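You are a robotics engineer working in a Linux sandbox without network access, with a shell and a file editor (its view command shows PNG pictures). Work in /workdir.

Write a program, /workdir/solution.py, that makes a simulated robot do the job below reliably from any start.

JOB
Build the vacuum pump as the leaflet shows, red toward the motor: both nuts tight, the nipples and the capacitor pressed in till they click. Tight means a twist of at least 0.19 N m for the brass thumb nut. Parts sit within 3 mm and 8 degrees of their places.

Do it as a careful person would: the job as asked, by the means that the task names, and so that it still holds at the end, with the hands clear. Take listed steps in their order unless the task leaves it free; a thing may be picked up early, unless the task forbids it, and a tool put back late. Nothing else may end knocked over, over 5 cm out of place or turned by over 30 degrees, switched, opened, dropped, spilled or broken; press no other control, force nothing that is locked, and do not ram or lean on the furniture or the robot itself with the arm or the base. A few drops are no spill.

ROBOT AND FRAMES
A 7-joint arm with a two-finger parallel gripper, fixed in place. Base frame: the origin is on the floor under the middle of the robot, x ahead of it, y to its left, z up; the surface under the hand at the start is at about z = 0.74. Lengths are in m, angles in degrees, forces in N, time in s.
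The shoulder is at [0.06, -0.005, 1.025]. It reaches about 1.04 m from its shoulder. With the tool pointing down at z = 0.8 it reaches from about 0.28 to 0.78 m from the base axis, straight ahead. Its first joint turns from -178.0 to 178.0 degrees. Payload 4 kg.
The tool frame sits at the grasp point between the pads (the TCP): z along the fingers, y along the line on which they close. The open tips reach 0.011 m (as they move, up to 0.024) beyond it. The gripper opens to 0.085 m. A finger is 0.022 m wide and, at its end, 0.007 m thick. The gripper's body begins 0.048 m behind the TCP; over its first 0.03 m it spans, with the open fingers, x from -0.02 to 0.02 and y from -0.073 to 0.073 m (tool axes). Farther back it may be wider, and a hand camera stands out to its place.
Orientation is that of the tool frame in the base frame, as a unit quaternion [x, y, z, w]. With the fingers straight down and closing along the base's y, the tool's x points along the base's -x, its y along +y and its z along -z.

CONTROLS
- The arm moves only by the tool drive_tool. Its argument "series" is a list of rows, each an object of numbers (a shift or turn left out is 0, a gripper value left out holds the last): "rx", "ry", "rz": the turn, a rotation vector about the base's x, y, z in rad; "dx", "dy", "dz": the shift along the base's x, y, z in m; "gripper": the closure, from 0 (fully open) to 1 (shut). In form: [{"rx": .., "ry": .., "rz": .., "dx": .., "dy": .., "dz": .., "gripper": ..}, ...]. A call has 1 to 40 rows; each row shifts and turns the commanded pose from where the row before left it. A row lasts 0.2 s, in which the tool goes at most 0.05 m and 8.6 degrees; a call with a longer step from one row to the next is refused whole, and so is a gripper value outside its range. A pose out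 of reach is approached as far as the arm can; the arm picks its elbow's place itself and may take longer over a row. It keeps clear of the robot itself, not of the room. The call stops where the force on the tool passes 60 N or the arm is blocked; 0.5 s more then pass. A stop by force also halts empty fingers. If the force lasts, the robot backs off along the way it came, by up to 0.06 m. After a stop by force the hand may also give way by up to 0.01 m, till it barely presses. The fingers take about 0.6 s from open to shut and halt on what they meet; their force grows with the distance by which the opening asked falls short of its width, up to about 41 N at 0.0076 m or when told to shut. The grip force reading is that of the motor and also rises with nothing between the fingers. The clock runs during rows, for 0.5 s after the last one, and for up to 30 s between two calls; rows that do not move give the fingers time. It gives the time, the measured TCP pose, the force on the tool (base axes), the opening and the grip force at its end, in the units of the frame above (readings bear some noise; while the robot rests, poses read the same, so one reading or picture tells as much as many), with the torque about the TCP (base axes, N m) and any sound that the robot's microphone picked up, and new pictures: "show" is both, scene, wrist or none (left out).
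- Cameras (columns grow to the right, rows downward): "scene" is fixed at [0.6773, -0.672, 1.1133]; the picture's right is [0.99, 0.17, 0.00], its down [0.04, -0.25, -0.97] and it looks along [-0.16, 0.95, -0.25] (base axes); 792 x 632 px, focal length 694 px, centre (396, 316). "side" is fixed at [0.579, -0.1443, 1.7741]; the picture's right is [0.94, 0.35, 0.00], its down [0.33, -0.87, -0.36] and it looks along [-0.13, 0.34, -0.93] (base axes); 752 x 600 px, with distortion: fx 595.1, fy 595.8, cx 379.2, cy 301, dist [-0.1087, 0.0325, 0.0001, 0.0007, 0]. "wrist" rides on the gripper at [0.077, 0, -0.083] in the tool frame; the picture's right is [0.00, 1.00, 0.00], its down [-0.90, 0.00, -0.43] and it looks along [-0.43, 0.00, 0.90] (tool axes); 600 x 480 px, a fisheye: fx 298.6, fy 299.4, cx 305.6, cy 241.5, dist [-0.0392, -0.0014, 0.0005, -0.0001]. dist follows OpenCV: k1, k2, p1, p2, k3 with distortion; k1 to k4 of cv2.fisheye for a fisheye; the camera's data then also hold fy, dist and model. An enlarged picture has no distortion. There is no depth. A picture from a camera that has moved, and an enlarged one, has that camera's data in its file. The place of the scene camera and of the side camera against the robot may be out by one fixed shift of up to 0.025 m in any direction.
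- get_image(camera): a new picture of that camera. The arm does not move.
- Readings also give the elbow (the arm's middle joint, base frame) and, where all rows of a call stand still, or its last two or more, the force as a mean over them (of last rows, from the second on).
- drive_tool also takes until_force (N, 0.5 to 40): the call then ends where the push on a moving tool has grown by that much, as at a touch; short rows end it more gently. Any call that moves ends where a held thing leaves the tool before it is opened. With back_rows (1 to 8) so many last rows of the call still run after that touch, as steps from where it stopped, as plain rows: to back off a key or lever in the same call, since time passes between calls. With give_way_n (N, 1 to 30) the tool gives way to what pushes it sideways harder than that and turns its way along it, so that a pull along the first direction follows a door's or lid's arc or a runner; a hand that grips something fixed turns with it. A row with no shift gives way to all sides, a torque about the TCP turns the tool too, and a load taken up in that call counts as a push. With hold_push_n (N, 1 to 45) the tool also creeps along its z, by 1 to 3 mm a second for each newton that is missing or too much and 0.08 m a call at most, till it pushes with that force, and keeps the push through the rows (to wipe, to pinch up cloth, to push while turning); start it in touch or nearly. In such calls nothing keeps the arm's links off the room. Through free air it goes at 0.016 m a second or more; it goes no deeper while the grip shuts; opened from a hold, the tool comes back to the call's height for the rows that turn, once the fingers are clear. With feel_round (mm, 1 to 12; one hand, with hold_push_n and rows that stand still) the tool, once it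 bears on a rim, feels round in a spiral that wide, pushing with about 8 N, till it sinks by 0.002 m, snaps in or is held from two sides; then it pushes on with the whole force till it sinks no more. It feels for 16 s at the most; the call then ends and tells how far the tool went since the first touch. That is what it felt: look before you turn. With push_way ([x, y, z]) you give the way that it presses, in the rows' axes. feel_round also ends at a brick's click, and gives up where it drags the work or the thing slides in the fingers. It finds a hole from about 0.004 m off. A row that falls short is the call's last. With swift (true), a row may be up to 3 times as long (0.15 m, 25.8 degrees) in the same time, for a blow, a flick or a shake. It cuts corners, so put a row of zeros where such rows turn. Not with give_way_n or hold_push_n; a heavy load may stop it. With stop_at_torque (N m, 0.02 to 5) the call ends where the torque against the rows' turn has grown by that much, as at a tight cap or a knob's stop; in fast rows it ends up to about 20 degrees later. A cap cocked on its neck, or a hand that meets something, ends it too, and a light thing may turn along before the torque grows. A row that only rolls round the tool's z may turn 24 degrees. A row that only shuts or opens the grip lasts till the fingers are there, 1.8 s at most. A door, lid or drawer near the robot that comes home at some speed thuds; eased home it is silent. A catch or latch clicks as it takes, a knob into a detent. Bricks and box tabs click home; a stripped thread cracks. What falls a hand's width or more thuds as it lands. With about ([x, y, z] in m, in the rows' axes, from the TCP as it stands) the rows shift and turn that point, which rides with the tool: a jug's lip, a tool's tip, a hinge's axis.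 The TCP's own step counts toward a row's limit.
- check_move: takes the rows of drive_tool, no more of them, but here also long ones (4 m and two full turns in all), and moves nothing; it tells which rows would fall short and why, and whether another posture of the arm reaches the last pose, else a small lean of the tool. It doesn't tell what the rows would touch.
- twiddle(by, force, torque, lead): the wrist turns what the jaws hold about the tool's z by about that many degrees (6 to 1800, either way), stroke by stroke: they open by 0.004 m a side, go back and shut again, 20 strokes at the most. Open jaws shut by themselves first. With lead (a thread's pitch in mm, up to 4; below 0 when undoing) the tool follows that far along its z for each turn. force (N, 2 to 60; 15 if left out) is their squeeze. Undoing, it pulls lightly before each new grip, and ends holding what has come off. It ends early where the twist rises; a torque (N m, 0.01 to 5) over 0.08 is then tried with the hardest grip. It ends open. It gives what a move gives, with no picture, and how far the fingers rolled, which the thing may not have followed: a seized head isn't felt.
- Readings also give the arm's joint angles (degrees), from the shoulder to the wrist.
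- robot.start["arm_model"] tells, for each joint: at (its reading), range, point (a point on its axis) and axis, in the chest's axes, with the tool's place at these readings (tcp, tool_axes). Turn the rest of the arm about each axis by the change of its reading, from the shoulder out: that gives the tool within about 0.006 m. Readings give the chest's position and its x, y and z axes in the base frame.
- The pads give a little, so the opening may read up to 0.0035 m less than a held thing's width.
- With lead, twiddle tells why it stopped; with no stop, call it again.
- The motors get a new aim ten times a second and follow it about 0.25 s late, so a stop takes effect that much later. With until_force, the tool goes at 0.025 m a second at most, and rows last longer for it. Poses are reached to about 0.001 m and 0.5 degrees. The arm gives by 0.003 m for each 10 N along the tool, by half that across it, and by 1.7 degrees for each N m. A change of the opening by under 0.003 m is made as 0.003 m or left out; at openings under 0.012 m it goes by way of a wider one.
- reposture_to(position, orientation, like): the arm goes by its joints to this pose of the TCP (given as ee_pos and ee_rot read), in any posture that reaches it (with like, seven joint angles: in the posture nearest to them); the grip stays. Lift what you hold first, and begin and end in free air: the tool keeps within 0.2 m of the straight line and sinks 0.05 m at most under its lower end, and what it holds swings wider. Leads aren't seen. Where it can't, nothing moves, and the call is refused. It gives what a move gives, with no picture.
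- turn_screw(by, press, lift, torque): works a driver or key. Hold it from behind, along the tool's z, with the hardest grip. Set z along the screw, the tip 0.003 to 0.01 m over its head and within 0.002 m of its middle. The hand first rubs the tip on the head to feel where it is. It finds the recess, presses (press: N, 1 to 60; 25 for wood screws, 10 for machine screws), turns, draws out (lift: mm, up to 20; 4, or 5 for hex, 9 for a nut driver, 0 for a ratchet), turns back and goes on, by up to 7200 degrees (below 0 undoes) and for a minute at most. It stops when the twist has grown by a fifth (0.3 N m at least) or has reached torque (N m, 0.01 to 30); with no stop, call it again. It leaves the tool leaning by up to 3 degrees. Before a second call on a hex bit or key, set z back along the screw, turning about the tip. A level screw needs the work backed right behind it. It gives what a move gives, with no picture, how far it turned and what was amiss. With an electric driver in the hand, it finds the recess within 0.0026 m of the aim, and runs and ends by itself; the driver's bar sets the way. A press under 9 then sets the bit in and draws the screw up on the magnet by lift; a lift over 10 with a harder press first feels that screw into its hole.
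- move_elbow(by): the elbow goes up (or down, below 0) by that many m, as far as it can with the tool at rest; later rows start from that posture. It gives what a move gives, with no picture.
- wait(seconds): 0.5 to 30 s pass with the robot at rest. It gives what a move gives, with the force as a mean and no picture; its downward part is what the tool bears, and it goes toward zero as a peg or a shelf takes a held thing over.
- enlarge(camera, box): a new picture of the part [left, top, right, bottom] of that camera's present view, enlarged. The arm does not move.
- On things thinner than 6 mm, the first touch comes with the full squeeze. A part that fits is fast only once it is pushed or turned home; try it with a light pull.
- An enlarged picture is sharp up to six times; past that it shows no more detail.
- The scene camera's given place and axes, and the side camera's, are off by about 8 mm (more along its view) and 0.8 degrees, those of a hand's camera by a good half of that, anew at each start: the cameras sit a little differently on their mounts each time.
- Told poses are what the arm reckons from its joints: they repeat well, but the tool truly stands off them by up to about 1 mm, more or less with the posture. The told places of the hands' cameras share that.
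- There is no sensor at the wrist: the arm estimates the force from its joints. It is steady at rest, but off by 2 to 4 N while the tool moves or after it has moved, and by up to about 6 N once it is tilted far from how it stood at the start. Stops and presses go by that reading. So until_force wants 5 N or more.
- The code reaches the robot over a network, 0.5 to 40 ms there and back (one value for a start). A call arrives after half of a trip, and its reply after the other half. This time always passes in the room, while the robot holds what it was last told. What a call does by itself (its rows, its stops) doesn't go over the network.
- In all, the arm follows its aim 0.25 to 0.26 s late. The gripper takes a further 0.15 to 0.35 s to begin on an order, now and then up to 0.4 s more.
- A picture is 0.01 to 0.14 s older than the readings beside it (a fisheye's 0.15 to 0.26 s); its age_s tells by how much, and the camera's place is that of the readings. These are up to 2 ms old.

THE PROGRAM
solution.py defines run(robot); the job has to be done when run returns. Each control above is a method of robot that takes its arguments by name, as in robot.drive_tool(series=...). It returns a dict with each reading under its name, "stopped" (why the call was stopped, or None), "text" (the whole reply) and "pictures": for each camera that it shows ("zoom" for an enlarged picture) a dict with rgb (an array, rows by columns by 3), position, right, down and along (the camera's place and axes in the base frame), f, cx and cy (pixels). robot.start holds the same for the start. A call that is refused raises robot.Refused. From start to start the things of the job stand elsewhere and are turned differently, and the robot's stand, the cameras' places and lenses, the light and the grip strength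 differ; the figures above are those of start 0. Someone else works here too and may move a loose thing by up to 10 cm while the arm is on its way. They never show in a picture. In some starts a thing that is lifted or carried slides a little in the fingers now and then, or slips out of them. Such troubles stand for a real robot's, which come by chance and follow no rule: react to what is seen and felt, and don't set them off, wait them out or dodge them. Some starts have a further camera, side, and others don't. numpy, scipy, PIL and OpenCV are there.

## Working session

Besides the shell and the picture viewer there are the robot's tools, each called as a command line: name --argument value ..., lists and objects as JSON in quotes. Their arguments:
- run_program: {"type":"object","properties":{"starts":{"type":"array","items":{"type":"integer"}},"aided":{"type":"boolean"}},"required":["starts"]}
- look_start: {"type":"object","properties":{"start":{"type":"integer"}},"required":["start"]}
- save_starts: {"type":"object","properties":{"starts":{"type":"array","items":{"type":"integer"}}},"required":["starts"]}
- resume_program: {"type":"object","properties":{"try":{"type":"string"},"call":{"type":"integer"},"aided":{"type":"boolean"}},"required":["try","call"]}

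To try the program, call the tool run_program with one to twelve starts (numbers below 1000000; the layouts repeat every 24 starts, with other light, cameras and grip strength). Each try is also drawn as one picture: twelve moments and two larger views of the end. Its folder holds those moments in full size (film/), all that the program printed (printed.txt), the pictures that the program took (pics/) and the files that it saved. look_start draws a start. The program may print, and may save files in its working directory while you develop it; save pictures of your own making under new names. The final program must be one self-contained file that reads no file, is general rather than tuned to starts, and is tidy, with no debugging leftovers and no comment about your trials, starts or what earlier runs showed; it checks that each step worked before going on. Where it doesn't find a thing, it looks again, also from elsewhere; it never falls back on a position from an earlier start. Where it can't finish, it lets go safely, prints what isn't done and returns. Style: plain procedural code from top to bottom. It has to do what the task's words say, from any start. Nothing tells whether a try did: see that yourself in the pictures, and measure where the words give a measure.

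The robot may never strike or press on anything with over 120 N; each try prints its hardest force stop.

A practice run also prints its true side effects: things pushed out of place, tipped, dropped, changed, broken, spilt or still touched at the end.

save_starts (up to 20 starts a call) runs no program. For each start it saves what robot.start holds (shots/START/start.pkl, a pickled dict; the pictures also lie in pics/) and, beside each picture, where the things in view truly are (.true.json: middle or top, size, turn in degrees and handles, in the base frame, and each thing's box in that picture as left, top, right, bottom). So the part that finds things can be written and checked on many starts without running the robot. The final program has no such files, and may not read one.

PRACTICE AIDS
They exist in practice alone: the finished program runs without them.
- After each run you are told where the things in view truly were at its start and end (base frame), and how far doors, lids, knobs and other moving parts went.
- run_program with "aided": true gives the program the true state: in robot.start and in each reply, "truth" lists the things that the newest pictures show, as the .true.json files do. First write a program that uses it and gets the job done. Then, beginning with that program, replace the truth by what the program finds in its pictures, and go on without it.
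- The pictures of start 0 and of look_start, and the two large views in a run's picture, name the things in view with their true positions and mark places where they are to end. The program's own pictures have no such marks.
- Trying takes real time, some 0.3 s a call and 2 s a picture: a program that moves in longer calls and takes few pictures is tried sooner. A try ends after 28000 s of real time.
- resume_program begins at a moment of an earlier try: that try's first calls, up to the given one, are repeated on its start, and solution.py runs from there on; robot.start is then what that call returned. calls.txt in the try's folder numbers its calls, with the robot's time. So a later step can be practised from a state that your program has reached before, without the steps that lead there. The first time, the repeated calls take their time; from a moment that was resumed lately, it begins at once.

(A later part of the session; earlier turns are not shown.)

View /tmp/w/a.png

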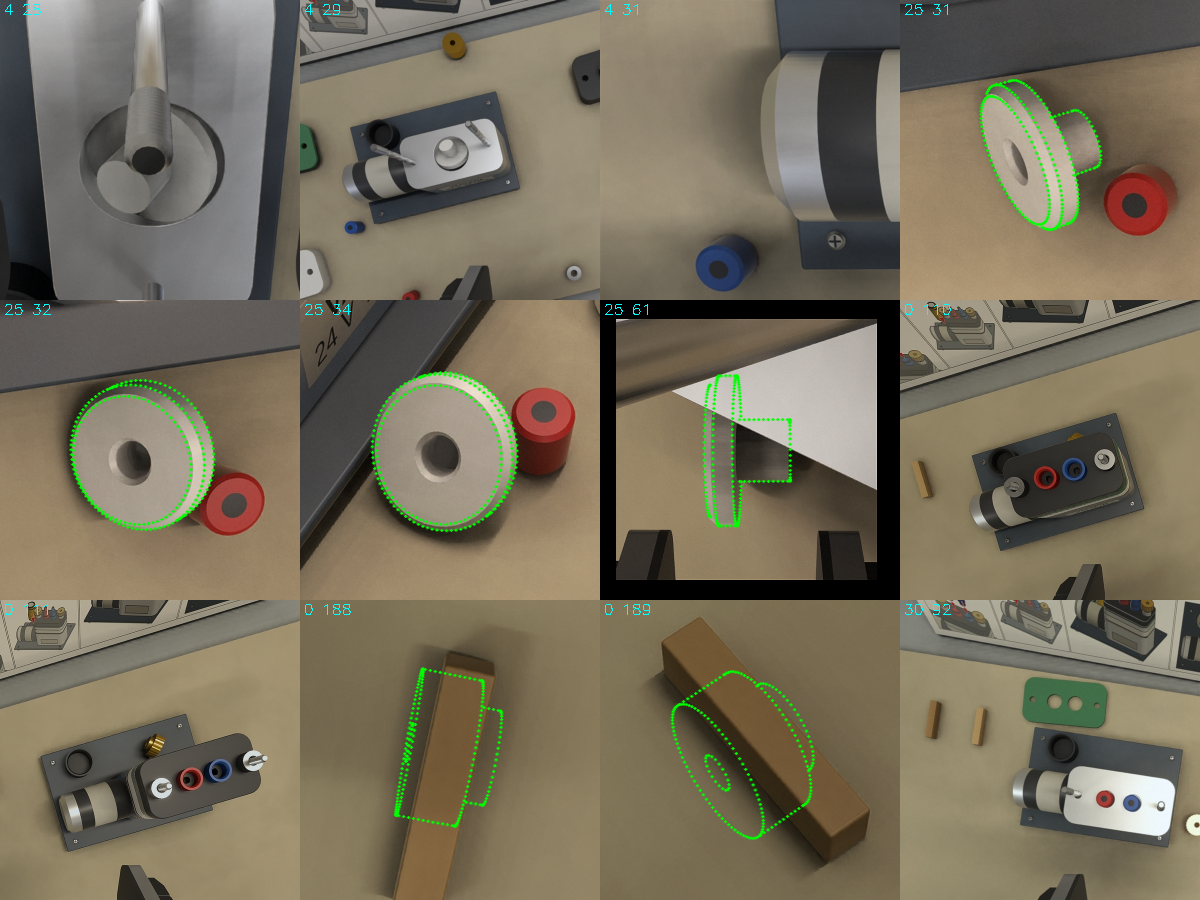

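```bash
cd /workdir && wc -l src/*.py dev/log.py && cat src/a_head.py src/b_models.py src/c_fit.py
```

```text
   82 src/a_head.py
  172 src/b_models.py
  322 src/c_fit.py
  141 src/d_arm.py
  103 src/e_travel.py
  123 src/f_find.py
  329 src/g_search.py
  263 src/h_grip.py
  249 src/i_build.py
   49 dev/log.py
 1833 total
"""Builds the vacuum pump of the leaflet.

Lengths are in mm and poses are 4 x 4 matrices in the base frame. Every part has a small solid
model whose edges are fitted to enlarged pictures of the hand camera: on the bench, in the
fingers, and again on the pump, to see that it sits.
"""
from functools import lru_cache
from itertools import product

import cv2
import numpy as np
from scipy.optimize import least_squares
from scipy.spatial.transform import Rotation

UP = np.array([0.0, 0.0, 1.0])
TABLE = 740.0


class Setback(Exception):
    """A step did not work out; it may be tried again."""


# ---------------------------------------------------------------- poses

def unit(v):
    v = np.asarray(v, float)
    return v / np.maximum(np.linalg.norm(v, axis=-1, keepdims=True), 1e-9)


def pose_of(position=(0, 0, 0), axes=np.eye(3)):
    pose = np.eye(4)
    pose[:3, :3], pose[:3, 3] = axes, position
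    return pose


def shift(x=0.0, y=0.0, z=0.0):
    return pose_of((x, y, z))


def turn(axis, degrees):
    return pose_of(axes=Rotation.from_euler(axis, degrees, degrees=True).as_matrix())


def twist(six):
    """The pose made of a shift and a rotation vector."""
    return pose_of(six[:3], Rotation.from_rotvec(six[3:]).as_matrix())


def inverse(pose):
    return pose_of(-pose[:3, 3] @ pose[:3, :3], pose[:3, :3].T)


def apply(pose, points):
    return np.asarray(points, float) @ pose[:3, :3].T + pose[:3, 3]


def rotation_between(start, end):
    return Rotation.from_matrix(end[:3, :3] @ start[:3, :3].T).as_rotvec()


def tipping(start, end):
    """The least turn that takes one direction into another."""
    return twist(np.r_[0, 0, 0, unit(np.cross(start, end)) * np.radians(angle(start, end))])


def angle(a, b):
    return np.degrees(np.arccos(np.clip(unit(a) @ unit(b), -1, 1)))


def heading(v):
    return np.degrees(np.arctan2(v[1], v[0]))


def wrap(degrees):
    return (degrees + 180) % 360 - 180


def hand_down(yaw, pitch=0.0, roll=0.0):
    """The tool pointing down with its camera toward yaw; a positive pitch raises the camera."""
    return turn("z", yaw) @ turn("x", 180 + roll) @ turn("y", pitch)


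# ---------------------------------------------------------------- the parts and the hand

def solid(profile, at=(0, 0), core=(0, 0), cut=False, frame=None):
    """A profile of (radius, height) swept round a point, or round a rectangle of half sizes core.

    A third number 0 marks a corner of the profile that pictures do not show as a line.
    """
    rows = np.array([(tuple(row) + (1,))[:3] for row in profile], float)
    rows[:, 1] += 1e-4 * np.arange(len(rows))
    return {"profile": rows, "at": np.array(at, float), "core": np.array(core, float), "cut": cut, "frame": frame}


def hole(profile, at=(0, 0)):
    return solid(profile, at, cut=True)


def pair(make, profile, distance):
    return [make(profile, (x, 0)) for x in (-distance, distance)]


def plate(thickness, bore=3.5):
    return [solid([(12, 0), (12, thickness)], core=(37.9, 14.9))] + pair(hole, [(bore, 0, 0), (bore, thickness)], STUD)


def make_model(shapes, height, radius, step, play=0.25):
    """radius bounds the model, step spaces its edge points, and its true edges may be off by play."""
    return {"shapes": shapes, "height": height, "radius": radius, "step": step, "play": play,
            "middle": np.array([0, 0, height / 2]), "round": not shapes[0]["core"].any()}


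# The pump's frame lies on the board under the bore, with x pointing away from the motor.
STUD, PORT, STUD_TOP, SOCKET = 39.0, 12.5, 118.0, (-83.1, 51.0)
BASE_PLATE = solid([(0.5, 6, 0), (0.5, 10)], (-35, 15), (88, 58))
MODELS = {
    "body": make_model([
        BASE_PLATE,
        solid([(12, 10, 0), (12, 55.9)], core=(37.9, 14.9)),
        hole([(17.75, 38), (17.75, 55.9)]),
        solid([(3.85, 38, 0), (3.85, 45.3), (2.6, 47)]),
        *pair(solid, [(2.7, 56, 0), (2.7, 103, 0), (3, 103, 0), (3, 116.5, 0), (2, STUD_TOP)], STUD),
        solid([(15, 10), (15, 24.2)], SOCKET),
        hole([(13.15, 11, 0), (13.15, 24.2)], SOCKET),
        solid([(22, 50, 0), (22, 65.8), (22, 90), (22, 103.6), (22, 115, 0), (18, 120, 0)],
              frame=shift(z=33) @ turn("y", -90))], STUD_TOP, 110, 3),
    "piston": make_model([solid([(15, 0), (17, 2), (17, 6), (7, 6, 0), (7, 18)])], 18, 19, 1.2),
    "diaphragm": make_model(plate(3) + [solid([(12, 3, 0), (12, 4.5), (7, 4.5, 0), (7, 13, 0), (6, 14)])], 14, 55, 2),
    "chamber plate": make_model(plate(11.8) + [hole([(18, 0), (18, 11.8)])], 12, 55, 2),
    "valve plate": make_model(plate(9.7) + pair(hole, [(3, 0, 0), (3, 3.8), (8.2, 3.8, 0), (8.2, 9.7)], PORT), 10, 55, 2),
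    "valve": make_model([solid([(6.4, 0, 0), (7.45, 1.2), (7.45, 13.7), (6.3, 15, 0), (2.9, 15.3)])], 15, 11, 0.7),
    "gasket": make_model(plate(2) + pair(hole, [(8.75, 0, 0), (8.75, 2)], PORT), 2, 55, 2),
    "head": make_model(plate(12, 4) + pair(solid, [(9.5, 12), (9.5, 21)], PORT)
                       + pair(hole, [(6.25, 10, 0), (6.25, 19.4), (7.5, 21)], PORT), 21, 55, 2),
    "collar": make_model([solid([(8.5, 0), (8.5, 9)]), hole([(4.1, 0), (3.4, 1, 0), (3.4, 8, 0), (4.1, 9)])], 9, 10, 0.7),
    "nut": make_model([solid([(8, 0), (8, 4, 0), (12.3, 4), (12.3, 14)]), hole([(3.2, 0), (3.2, 14)])], 14, 14, 0.9, 0.4),
    "nipple": make_model([solid([(4.85, 0), (5.9, 1.3, 0), (5.9, 9, 0), (7.8, 9), (7.8, 20), (3.25, 20, 0), (3.25, 24, 0),
                                 (4.35, 24), (3.25, 28, 0), (4.35, 28), (3.1, 33)])], 33, 18, 0.8, 0.35),
    "capacitor": make_model([solid([(11.3, 0), (12.5, 1.3), (12.5, 36), (12.5, 38.9), (12.5, 43.9, 0), (11.4, 45),
                                    (9.4, 45)])], 45, 26, 1.2),
}

# The pump is screwed to a board with a label and two pairs of rails. The board lies on the table.
BOARD = solid([(0.5, -10, 0), (0.5, 0)], (-35, -20), (398, 163))
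TABLE_TOP = solid([(0.5, -40, 0), (0.5, -10)], (-35, 60), (475, 285))
LABEL = solid([(0.5, -1, 0), (0.5, 0)], (-390, -172), (37, 9))
RAILS = [solid([(0.5, 0, 0), (0.5, 8)], (x, 66), (3.5, 21.5)) for x in (-378, -322, -248, -192)]
BENCH = make_model([BOARD, TABLE_TOP, LABEL] + RAILS, 0, 2000, 4)
LEAFLET = make_model([solid([(0.5, -3, 0), (0.5, 0)], (0, 149.6), (209.6, 149.6), frame=turn("x", 60))], 0, 400, 6, 2)

# For each part: its model, its colour, and the tilts at which it can rest, the usual one first.
PARTS = {
    "piston": ("piston", "white", (0, 131, 180, 90)),
    "diaphragm": ("diaphragm", "red", (0,)),
    "chamber plate": ("chamber plate", "white", (0,)),
    "valve plate": ("valve plate", "white", (0,)),
    "red valve": ("valve", "red", (0, 90, 180)),
    "blue valve": ("valve", "blue", (0, 90, 180)),
    "gasket": ("gasket", "green", (0,)),
    "head": ("head", "black", (0,)),
    "collar": ("collar", "grey", (0, 90)),
    "nut": ("nut", "yellow", (0, 90, 180)),
    "red nipple": ("nipple", "red", (90, 0)),
    "blue nipple": ("nipple", "blue", (90, 0)),
    "capacitor": ("capacitor", "yellow", (90, 0, 180)),
}

# Grips on an upright part: the width, the heights to which the fingertips may reach, and the directions of closing.
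ANY_WAY, ACROSS, LENGTHWISE = range(0, 360, 15), (90, 270), (0, 180)
GRIPS = {
    "piston": [(14, (13, 14.5), ANY_WAY)],
    "diaphragm": [(14, (6, 8), ANY_WAY)],
    "chamber plate": [(54, (2.5, 4.5, 6.5), ACROSS)],
    "valve plate": [(54, (2, 3.5, 5), ACROSS)],
    "valve": [(15, (7.5, 10), ANY_WAY)],
    "gasket": [(54, (-2, -0.5, 0.6), ACROSS)],
    "head": [(54, (2.5, 4.5, 6.5), ACROSS), (44, (13.5,), LENGTHWISE)],
    "collar": [(17, (1.5, 4), ANY_WAY)],
    "nut": [(24.5, (6, 8.5, 10.8), ANY_WAY)],
    "nipple": [(15.4, (11, 14), ANY_WAY)],
    "capacitor": [(25, (25,), ANY_WAY)],
}
# Grips on a round part that is not upright: the width, and where along its axis.
SIDE_GRIPS = {"piston": (34, 4), "valve": (15, 10), "collar": (17, 7), "nut": (24.5, 10), "nipple": (15.4, 17.5),
              "capacitor": (25, 26)}

# The leaflet's steps: each part with its place in the pump's frame.
STEPS = [("piston", (0, 0, 38)), ("diaphragm", (0, 0, 56)), ("chamber plate", (0, 0, 59)), ("valve plate", (0, 0, 71)),
         ("red valve", (-PORT, 0, 74.5)), ("blue valve", (PORT, 0, 74.5)), ("gasket", (0, 0, 81)), ("head", (0, 0, 83)),
         ("collar", (-STUD, 0, 96)), ("collar", (STUD, 0, 96)), ("nut", (-STUD, 0, 105)), ("nut", (STUD, 0, 105)),
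         ("red nipple", (-PORT, 0, 96.5)), ("blue nipple", (PORT, 0, 96.5)), ("capacitor", (*SOCKET, 12))]

UPPER_ARM, FOREARM, WRIST = 420.8, 314.3, 309.5


def tip_reach(gap):
    """How far the fingertips stand beyond the TCP at this opening."""
    return np.sqrt(57.15 ** 2 - (gap / 2 - 6) ** 2) - 32.75


def box(xs, ys, zs):
    """A box along the tool's axes: the pose that takes tool points into it, and its half sizes."""
    bounds = np.array([xs, ys, zs], float)
    return pose_of(-bounds.mean(axis=1)), np.abs(bounds[:, 1] - bounds[:, 0]) / 2


def link(start, end, half_width, half_thickness):
    """A box between two points (y, z) of the tool's middle plane."""
    way, middle = np.subtract(end, start), np.add(end, start) / 2
    return (inverse(shift(0, *middle) @ turn("x", heading(way))),
            np.array([half_width, np.linalg.norm(way) / 2 + half_thickness, half_thickness]))


def finger_boxes(gap):
    tip, boxes = tip_reach(gap), []
    for side in (-1, 1):
        y = gap / 2
        boxes += [box((-11, 11), (side * y, side * (y + 7)), (tip - 38, tip)),
                  box((-9, 9), (side * (y + 6), side * (y + 14.5)), (tip - 44, tip - 6.5)),
                  link((side * (y + 7), tip - 45), (side * (y + 25), tip - 52), 14, 7),
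                  link((side * (y + 7), tip - 45), (side * 12.7, -77), 19.5, 6),
                  link((side * (y + 25), tip - 52), (side * (62 + 0.07 * gap), -80), 14, 8)]
    return boxes


HAND_BOXES = [box((-20, 20), (-38, 38), (-85, -64)), box((-37, 37), (-37, 37), (-340, -85)),
              box((-60, -37), (-15, 15), (-115, -75)), box((37, 101), (-15, 15), (-115, -78)),
              box((37, 85), (-48, 48), (-160, -130))]


def box_points(boxes, spacing):
    points = []
    for frame, half in boxes:
        grid = np.stack(np.meshgrid(*[np.linspace(-1, 1, int(2 * h / spacing) + 2) for h in half]), -1).reshape(-1, 3)
        points.append(apply(inverse(frame), grid[np.abs(grid).max(axis=1) == 1] * half))
    return np.vstack(points)


@lru_cache(maxsize=64)
def hand_points(gap):
    """Points on the hand's surface in the tool frame, densest at the fingertips."""
    fingers = finger_boxes(gap)
    tips = box_points(fingers, 3.5)
    return np.vstack([tips[tips[:, 2] > tip_reach(gap) - 12], box_points(fingers, 10), box_points(HAND_BOXES, 18)])


def model_points(model):
    """Points along all corners of a part."""
    if "points" not in model:
        model["points"] = np.vstack([ring(shape, r, z, 3)[0] for shape in model["shapes"] if not shape["cut"]
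                                     for r, z, _ in shape["profile"]])
    return model["points"]


# ---------------------------------------------------------------- what a model looks like

def core_distance(shape, points):
    local = np.abs(points[..., :2] - shape["at"]) - shape["core"]
    return np.hypot(np.maximum(local[..., 0], 0), np.maximum(local[..., 1], 0))


def inside(shapes, points, margin=0.0):
    """Which points lie in the material, by more than the margin."""
    result = np.zeros(points.shape[:-1], bool)
    for shape in shapes:
        local = points if shape["frame"] is None else apply(inverse(shape["frame"]), points)
        radii, heights = shape["profile"][:, 0], shape["profile"][:, 1]
        gap = -margin if shape["cut"] else margin
        near = (local[..., 2] > heights[0] + gap) & (local[..., 2] < heights[-1] - gap)
        near &= result if shape["cut"] else ~result
        some = local[near]
        hit = core_distance(shape, some) < np.interp(some[:, 2], heights, radii) - gap
        result[near] = hit != shape["cut"]
    return result


def ring(shape, radius, height, step):
    """Points and tangents round a shape at one height."""
    a, b = shape["core"]
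    count = max(3, int(np.pi / 2 * radius / step))
    points, normals = [], []
    for quarter, (sx, sy) in enumerate([(1, 1), (-1, 1), (-1, -1), (1, -1)]):
        angles = (quarter + (np.arange(count) + 0.5) / count) * np.pi / 2
        out = np.c_[np.cos(angles), np.sin(angles)]
        side = np.round([-np.sin(quarter * np.pi / 2), np.cos(quarter * np.pi / 2)])
        length = 2 * (b if quarter % 2 else a)
        along = (np.arange(int(length / step)) + 0.5) * length / max(int(length / step), 1)
        corner = np.array([sx * a, sy * b])
        points += [corner + radius * out, corner + radius * side + np.outer(along, [-side[1], side[0]])]
        normals += [out, np.tile(side, (len(along), 1))]
    points, normals = np.vstack(points) + shape["at"], np.vstack(normals)
    flat = np.zeros(len(points))
    return np.c_[points, flat + height], np.c_[-normals[:, 1], normals[:, 0], flat]


def flanks(shape, eye, step):
    """The lines along which a shape's wall turns away from the eye."""
    lines = []
    for (r0, z0, _), (r1, z1, _) in zip(shape["profile"], shape["profile"][1:]):
        if shape["cut"] or z1 - z0 < 3:
            continue
        share = (np.arange(int((z1 - z0) / step) + 1) + 0.5) / (int((z1 - z0) / step) + 1)
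        for signs in [(1, 1), (-1, 1), (-1, -1), (1, -1)] if shape["core"].any() else [(0, 0)]:
            centre = shape["at"] + shape["core"] * signs
            away = eye[:2] - centre
            cosine = (r0 + (r1 - r0) * (eye[2] - z0) / (z1 - z0)) / max(np.linalg.norm(away), 1e-6)
            for side in (-1, 1) if abs(cosine) < 1 else ():
                phi = np.arctan2(away[1], away[0]) + side * np.arccos(cosine)
                out = np.array([np.cos(phi), np.sin(phi)])
                if (out * signs >= 0).all():
                    low, high = np.r_[centre + r0 * out, z0], np.r_[centre + r1 * out, z1]
                    lines.append((low + np.outer(share, high - low), np.tile(unit(high - low), (len(share), 1))))
    return lines


def outline(model, eye):
    """The model's edges that an eye in the model's frame sees: points, tangents, and the numbers of their shapes."""
    points, tangents, numbers = [], [], []
    for count, shape in enumerate(model["shapes"]):
        frame = np.eye(4) if shape["frame"] is None else shape["frame"]
        if "rings" not in shape:
            shape["rings"] = [ring(shape, r, z, min(model["step"], 0.3 * (r + shape["core"][1])))
                              for r, z, drawn in shape["profile"] if drawn]
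        for line, along in shape["rings"] + flanks(shape, apply(inverse(frame), eye), model["step"]):
            points.append(apply(frame, line))
            tangents.append(along @ frame[:3, :3].T)
            numbers.append(np.full(len(line), count))
    points, tangents, numbers = np.vstack(points), np.vstack(tangents), np.concatenate(numbers)
    steps = np.geomspace(0.3, 2 * model["radius"], 22)
    rays = points[:, None] + unit(eye - points)[:, None] * steps[:, None]
    seen = ~inside(model["shapes"], rays, 0.04).any(axis=1)
    return points[seen], tangents[seen], numbers[seen]


def project(view, points):
    local = apply(inverse(view["camera"]), points)
    return local[..., :2] / np.maximum(local[..., 2:], 1.0) * view["f"] + view["centre"]


def sample(image, pixels):
    """The image's values at rows of pixel places."""
    pixels = np.asarray(pixels, np.float32)
    return cv2.remap(image, pixels[..., 0], pixels[..., 1], cv2.INTER_LINEAR, borderMode=cv2.BORDER_REPLICATE)


def in_sight(view, points, others=()):
    """Which points lie in the picture, hidden neither by the hand nor by other (model, pose) pairs."""
    pixels = project(view, points)
    seen = ((pixels > 4) & (pixels < np.array(view["rgb"].shape[1::-1]) - 5)).all(axis=1)
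    to_tool = inverse(view["tool"])
    eye, local = apply(to_tool, view["camera"][:3, 3]), apply(to_tool, points)
    for frame, half in finger_boxes(view["gap"]):
        start = apply(frame, eye)
        way = apply(frame, local) - start + 1e-9
        first, second = (-half - 0.5 - start) / way, (half + 0.5 - start) / way
        enter, leave = np.minimum(first, second).max(axis=1), np.maximum(first, second).min(axis=1)
        seen &= ~((enter < leave) & (enter < 1) & (leave > 0))
    for model, pose in others:
        local = apply(inverse(pose), points)
        way = unit(apply(inverse(pose), view["camera"][:3, 3]) - local)
        rays = local[:, None] + way[:, None] * np.r_[0.3:10:0.8, 10:140:3][:, None]
        seen &= ~inside(model["shapes"], rays, -0.2).any(axis=1)
    return seen


def edges_in_view(view, model, pose, others=()):
    points, tangents, numbers = outline(model, apply(inverse(pose), view["camera"][:3, 3]))
    seen = in_sight(view, apply(pose, points), others)
    return points[seen], tangents[seen], numbers[seen]


def share_in_sight(view, model, pose, others=()):
    points = outline(model, apply(inverse(pose), view["camera"][:3, 3]))[0]
    return in_sight(view, apply(pose, points), others).mean()


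def edge_pixels(view, pose, points, tangents):
    """Where model edges lie in the picture, and their normals there."""
    pixels = project(view, apply(pose, points))
    along = unit(project(view, apply(pose, points + 0.05 * tangents)) - pixels)
    return pixels, np.c_[along[:, 1], -along[:, 0]]


def mm_per_pixel(view, point):
    return apply(inverse(view["camera"]), point)[2] / view["f"]


# ---------------------------------------------------------------- fitting models to pictures

def find_steps(view, pixels, normals, reach):
    """The three clearest colour steps along each normal: their offsets in pixels and their worth (0..1)."""
    offsets = np.arange(-int(reach) - 2, int(reach) + 3)
    line = pixels[:, None] + normals[:, None] * offsets[:, None]
    along = np.c_[-normals[:, 1], normals[:, 0]][:, None]
    left, middle, right = (sample(view["tone"], line + side * along) for side in (-2, 0, 2))
    profile = (left + middle + right) / 3
    across = np.linalg.norm(profile[:, 2:] - profile[:, :-2], axis=2) / 2
    lengthwise = np.linalg.norm(right - left, axis=2)[:, 2:-2] / 4
    before, peak, after = across[:, :-2], across[:, 1:-1], across[:, 2:]
    is_peak = (peak > before) & (peak >= after) & (lengthwise < 0.4 * peak + view["grain"])
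    worth = is_peak * peak ** 3 / (peak ** 3 + (2.5 * view["grain"] + 0.3) ** 3)
    worth *= (peak / (peak.max(axis=1, keepdims=True) + 1e-6)) ** 0.3
    place = offsets[2:-2] + np.clip((after - before) / (2 * (2 * peak - before - after) + 1e-6), -0.5, 0.5)
    best = np.argsort(-worth, axis=1)[:, :3]
    return np.take_along_axis(place, best, 1), np.take_along_axis(worth, best, 1)


def nearest_steps(places, worth, moved, spread):
    """For each edge point: how far off its most fitting step is, and how much that step counts."""
    off = places - moved[:, None]
    weight = worth / (1 + (off / spread) ** 2) ** 2
    pick = (np.arange(len(off)), weight.argmax(axis=1))
    return off[pick], weight[pick]


def pixel_rates(view, world, normals, frame):
    """How edge points move along their normals, in pixels, with a small twist in the given frame."""
    local = apply(inverse(view["camera"]), world)
    rate = np.c_[normals, -(normals * local[:, :2]).sum(axis=1) / local[:, 2]] * view["f"] / local[:, 2:]
    rate = rate @ view["camera"][:3, :3].T @ frame[:3, :3]
    return np.c_[rate, np.cross(apply(inverse(frame), world), rate)]


def solve_steps(rates, places, worth, reach, stiffness, drift):
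    """The small change that lays the edges on the steps, held by a spring toward the first guess."""
    change = np.zeros(rates.shape[1])
    for share in (1.0, 0.7, 0.5, 0.4, 0.3, 0.25):
        spread = np.maximum(share * reach, 1.2)
        moved = rates @ change
        off, weight = nearest_steps(places, worth, moved, spread[:, None])
        weighted = rates.T * weight / spread ** 2
        change = np.linalg.solve(weighted @ rates + np.diag(stiffness), weighted @ (off + moved) - stiffness * drift)
    return change


def fit(views, model, pose, slack, reaches=(2.0, 1.0, 0.5), others=(), axes=np.eye(3)):
    """Refines a pose. slack: how far it may be off along (mm) and about (degrees) the given axes."""
    stiffness = 1 / np.r_[slack[:3], np.radians(slack[3:])] ** 2
    drift = np.zeros(6)
    for reach in reaches:
        frame = pose_of(apply(pose, model["middle"]), axes)
        found = []
        for view in views:
            points, tangents, _ = edges_in_view(view, model, pose, others)
            if len(points) > 5:
                pixels, normals = edge_pixels(view, pose, points, tangents)
                span = np.clip(reach / mm_per_pixel(view, frame[:3, 3]), 3, 60)
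                found.append((pixel_rates(view, apply(pose, points), normals, frame),
                              *find_steps(view, pixels, normals, span), np.full(len(points), span)))
        if found:
            change = solve_steps(*map(np.concatenate, zip(*found)), stiffness, drift)
            drift += change
            pose = frame @ twist(change) @ inverse(frame) @ pose
    return pose


def edge_support(views, model, pose, others=(), first_shape=0):
    """The share of the model's visible edges, from one of its shapes on, that the pictures show."""
    hits = [np.zeros(5)]
    for view in views:
        points, tangents, numbers = edges_in_view(view, model, pose, others)
        if len(points) > 5:
            near = max(1.3, model["play"] / mm_per_pixel(view, pose[:3, 3]))
            places, worth = find_steps(view, *edge_pixels(view, pose, points, tangents), min(near, 20) + 3)
            hits.append((worth * (np.abs(places) < near)).max(axis=1)[numbers >= first_shape])
    return np.concatenate(hits).mean()


def make_view(picture, tool, gap, mount):
    """A picture with its camera. mount is the correction of the camera's told place, in the tool frame."""
    told = pose_of(1000 * np.array(picture["position"]), np.c_[picture["right"], picture["down"], picture["along"]])
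    rgb = np.ascontiguousarray(picture["rgb"], np.uint8)
    tone = 100 * np.log(cv2.GaussianBlur(np.float32(rgb), (0, 0), 0.9) + 60)
    grain = np.median(np.linalg.norm(tone[::3, 2:] - tone[::3, :-2], axis=2)) / 2
    return {"rgb": rgb, "tone": tone, "grain": grain, "f": picture["f"], "told": told, "tool": tool, "gap": gap,
            "centre": np.array([picture["cx"], picture["cy"]]) - 0.5, "camera": tool @ mount @ inverse(tool) @ told}


def remount(views, mount):
    for view in views:
        view["camera"] = view["tool"] @ mount @ inverse(view["tool"]) @ view["told"]


def edge_maps(view, shrink):
    """For each of eight directions, a reduced picture of how near a clear edge of that direction is (0..200)."""
    if shrink not in view.setdefault("maps", {}):
        tone = cv2.resize(view["tone"], None, fx=1 / shrink, fy=1 / shrink, interpolation=cv2.INTER_AREA)
        gx, gy = cv2.Scharr(tone, -1, 1, 0) / 32, cv2.Scharr(tone, -1, 0, 1) / 32
        xx, yy, xy = (gx * gx).sum(axis=2), (gy * gy).sum(axis=2), (gx * gy).sum(axis=2)
        size, way = np.sqrt(xx + yy), np.arctan2(2 * xy, xx - yy) / 2
        grid = np.dstack(np.meshgrid(np.arange(size.shape[1]), np.arange(size.shape[0])))
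        step = np.dstack([np.cos(way), np.sin(way)])
        crest = (size >= sample(size, grid + step)) & (size >= sample(size, grid - step))
        sharp = np.maximum(size - np.minimum(sample(size, grid + 3 * step), sample(size, grid - 3 * step)), 0)
        worth = crest * sharp ** 2 / (sharp ** 2 + (1.5 * view["grain"] + 1.0) ** 2)
        maps = []
        for k in range(8):
            near = (worth * np.cos(way - k * np.pi / 8) ** 6).astype(np.float32)
            wide = cv2.dilate(near, cv2.getStructuringElement(cv2.MORPH_CROSS, (3, 3)))
            wider = cv2.dilate(wide, np.ones((3, 3), np.uint8))
            maps.append(np.uint8(50 * near + 90 * wide + 60 * wider))
        view["maps"][shrink] = maps
    return view["maps"][shrink]


def on_level(view, pixels, height):
    """Where the rays through these pixels meet a level plane."""
    flat = (np.asarray(pixels, float) - view["centre"]) / view["f"]
    rays = np.concatenate([flat, np.ones_like(flat[..., :1])], axis=-1) @ view["camera"][:3, :3].T
    return view["camera"][:3, 3] + rays * (height - view["camera"][2, 3]) / np.minimum(rays[..., 2:], -1e-3)


def match(maps, pixels, normals, size):
    """How well an outline lies on the edge maps when it is shifted right and down by each number of cells."""
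    score = np.zeros(size, np.uint16)
    directions = np.round(np.arctan2(normals[:, 1], normals[:, 0]) * 8 / np.pi).astype(int) % 8
    for (u, v), k in zip(np.round(pixels).astype(int).tolist(), directions):
        part = maps[k][max(v, 0):max(v + size[0], 0), max(u, 0):max(u + size[1], 0)]
        score[max(-v, 0):max(-v, 0) + part.shape[0], max(-u, 0):max(-u, 0) + part.shape[1]] += part
    return np.float32(score) / (200 * len(pixels))


def peaks(score, count, apart):
    """The highest places of a score picture, as (score, column and row)."""
    found = []
    for _ in range(count):
        v, u = np.unravel_index(score.argmax(), score.shape)
        found.append((float(score[v, u]), np.array([u, v])))
        cv2.circle(score, (int(u), int(v)), int(apart), 0, -1)
    return found


def shift_scores(view, model, pose, within, cell, others):
    """How well the model's outline lies on the picture at each shift, no shift in the middle; and the pixels to a cell."""
    scale = max(mm_per_pixel(view, apply(pose, model["middle"])), 0.01)
    shrink = int(np.clip(round(cell / scale), 1, 6))
    reach = min(int(within / scale), len(view["rgb"])) // shrink + 1
    points, tangents, _ = edges_in_view(view, model, pose, others)
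    if len(points) < 12:
        return np.zeros((1, 1), np.float32), shrink
    every = max(1, len(points) // 120)
    pixels, normals = edge_pixels(view, pose, points[::every], tangents[::every])
    return match(edge_maps(view, shrink), (pixels + 0.5) / shrink - 0.5 - reach, normals, (2 * reach + 1,) * 2), shrink


def slide(view, model, pose, within, cell, count=1, others=()):
    """Slides the model's outline over the picture; gives the best (score, pose) on the same level."""
    middle = apply(pose, model["middle"])
    scores, shrink = shift_scores(view, model, pose, within, cell, others)
    corner = project(view, middle) - len(scores) // 2 * shrink
    return [(score, pose_of(on_level(view, corner + place * shrink, middle[2]) - middle) @ pose)
            for score, place in peaks(scores, count, len(scores) * 4 / within) if score > 0]


def colour_map(view, colour):
    """Where the picture has the named colour."""
    if "colours" not in view:
        red, green, blue = np.log(cv2.GaussianBlur(np.float32(view["rgb"]), (0, 0), 1.2) + 5).transpose(2, 0, 1)
        maps = {"red": (red - green > 0.25) & (green - blue < 0.75 * (red - green)), "blue": blue - red > 0.22,
                "green": (green - red > 0.17) & (green - blue > 0.15), "yellow": (green - blue > 0.45) & (red > green - 0.1)}
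        maps["grey"] = ~np.any(list(maps.values()), axis=0)
        dark = green < np.percentile(green[::8, ::8], 70) - 0.4
        view["colours"] = dict(maps, black=maps["grey"] & dark, white=maps["grey"] & ~dark)
    return view["colours"][colour]


def colour_share(view, points, colour):
    """The share of the patch spanned by the points that has the named colour."""
    patch = np.zeros(view["rgb"].shape[:2], np.uint8)
    points = points[in_sight(view, points)]
    if len(points) < 6:
        return 0.0
    cv2.fillConvexPoly(patch, cv2.convexHull(np.round(project(view, points)).astype(np.int32)), 1)
    return colour_map(view, colour)[patch > 0].mean()
```

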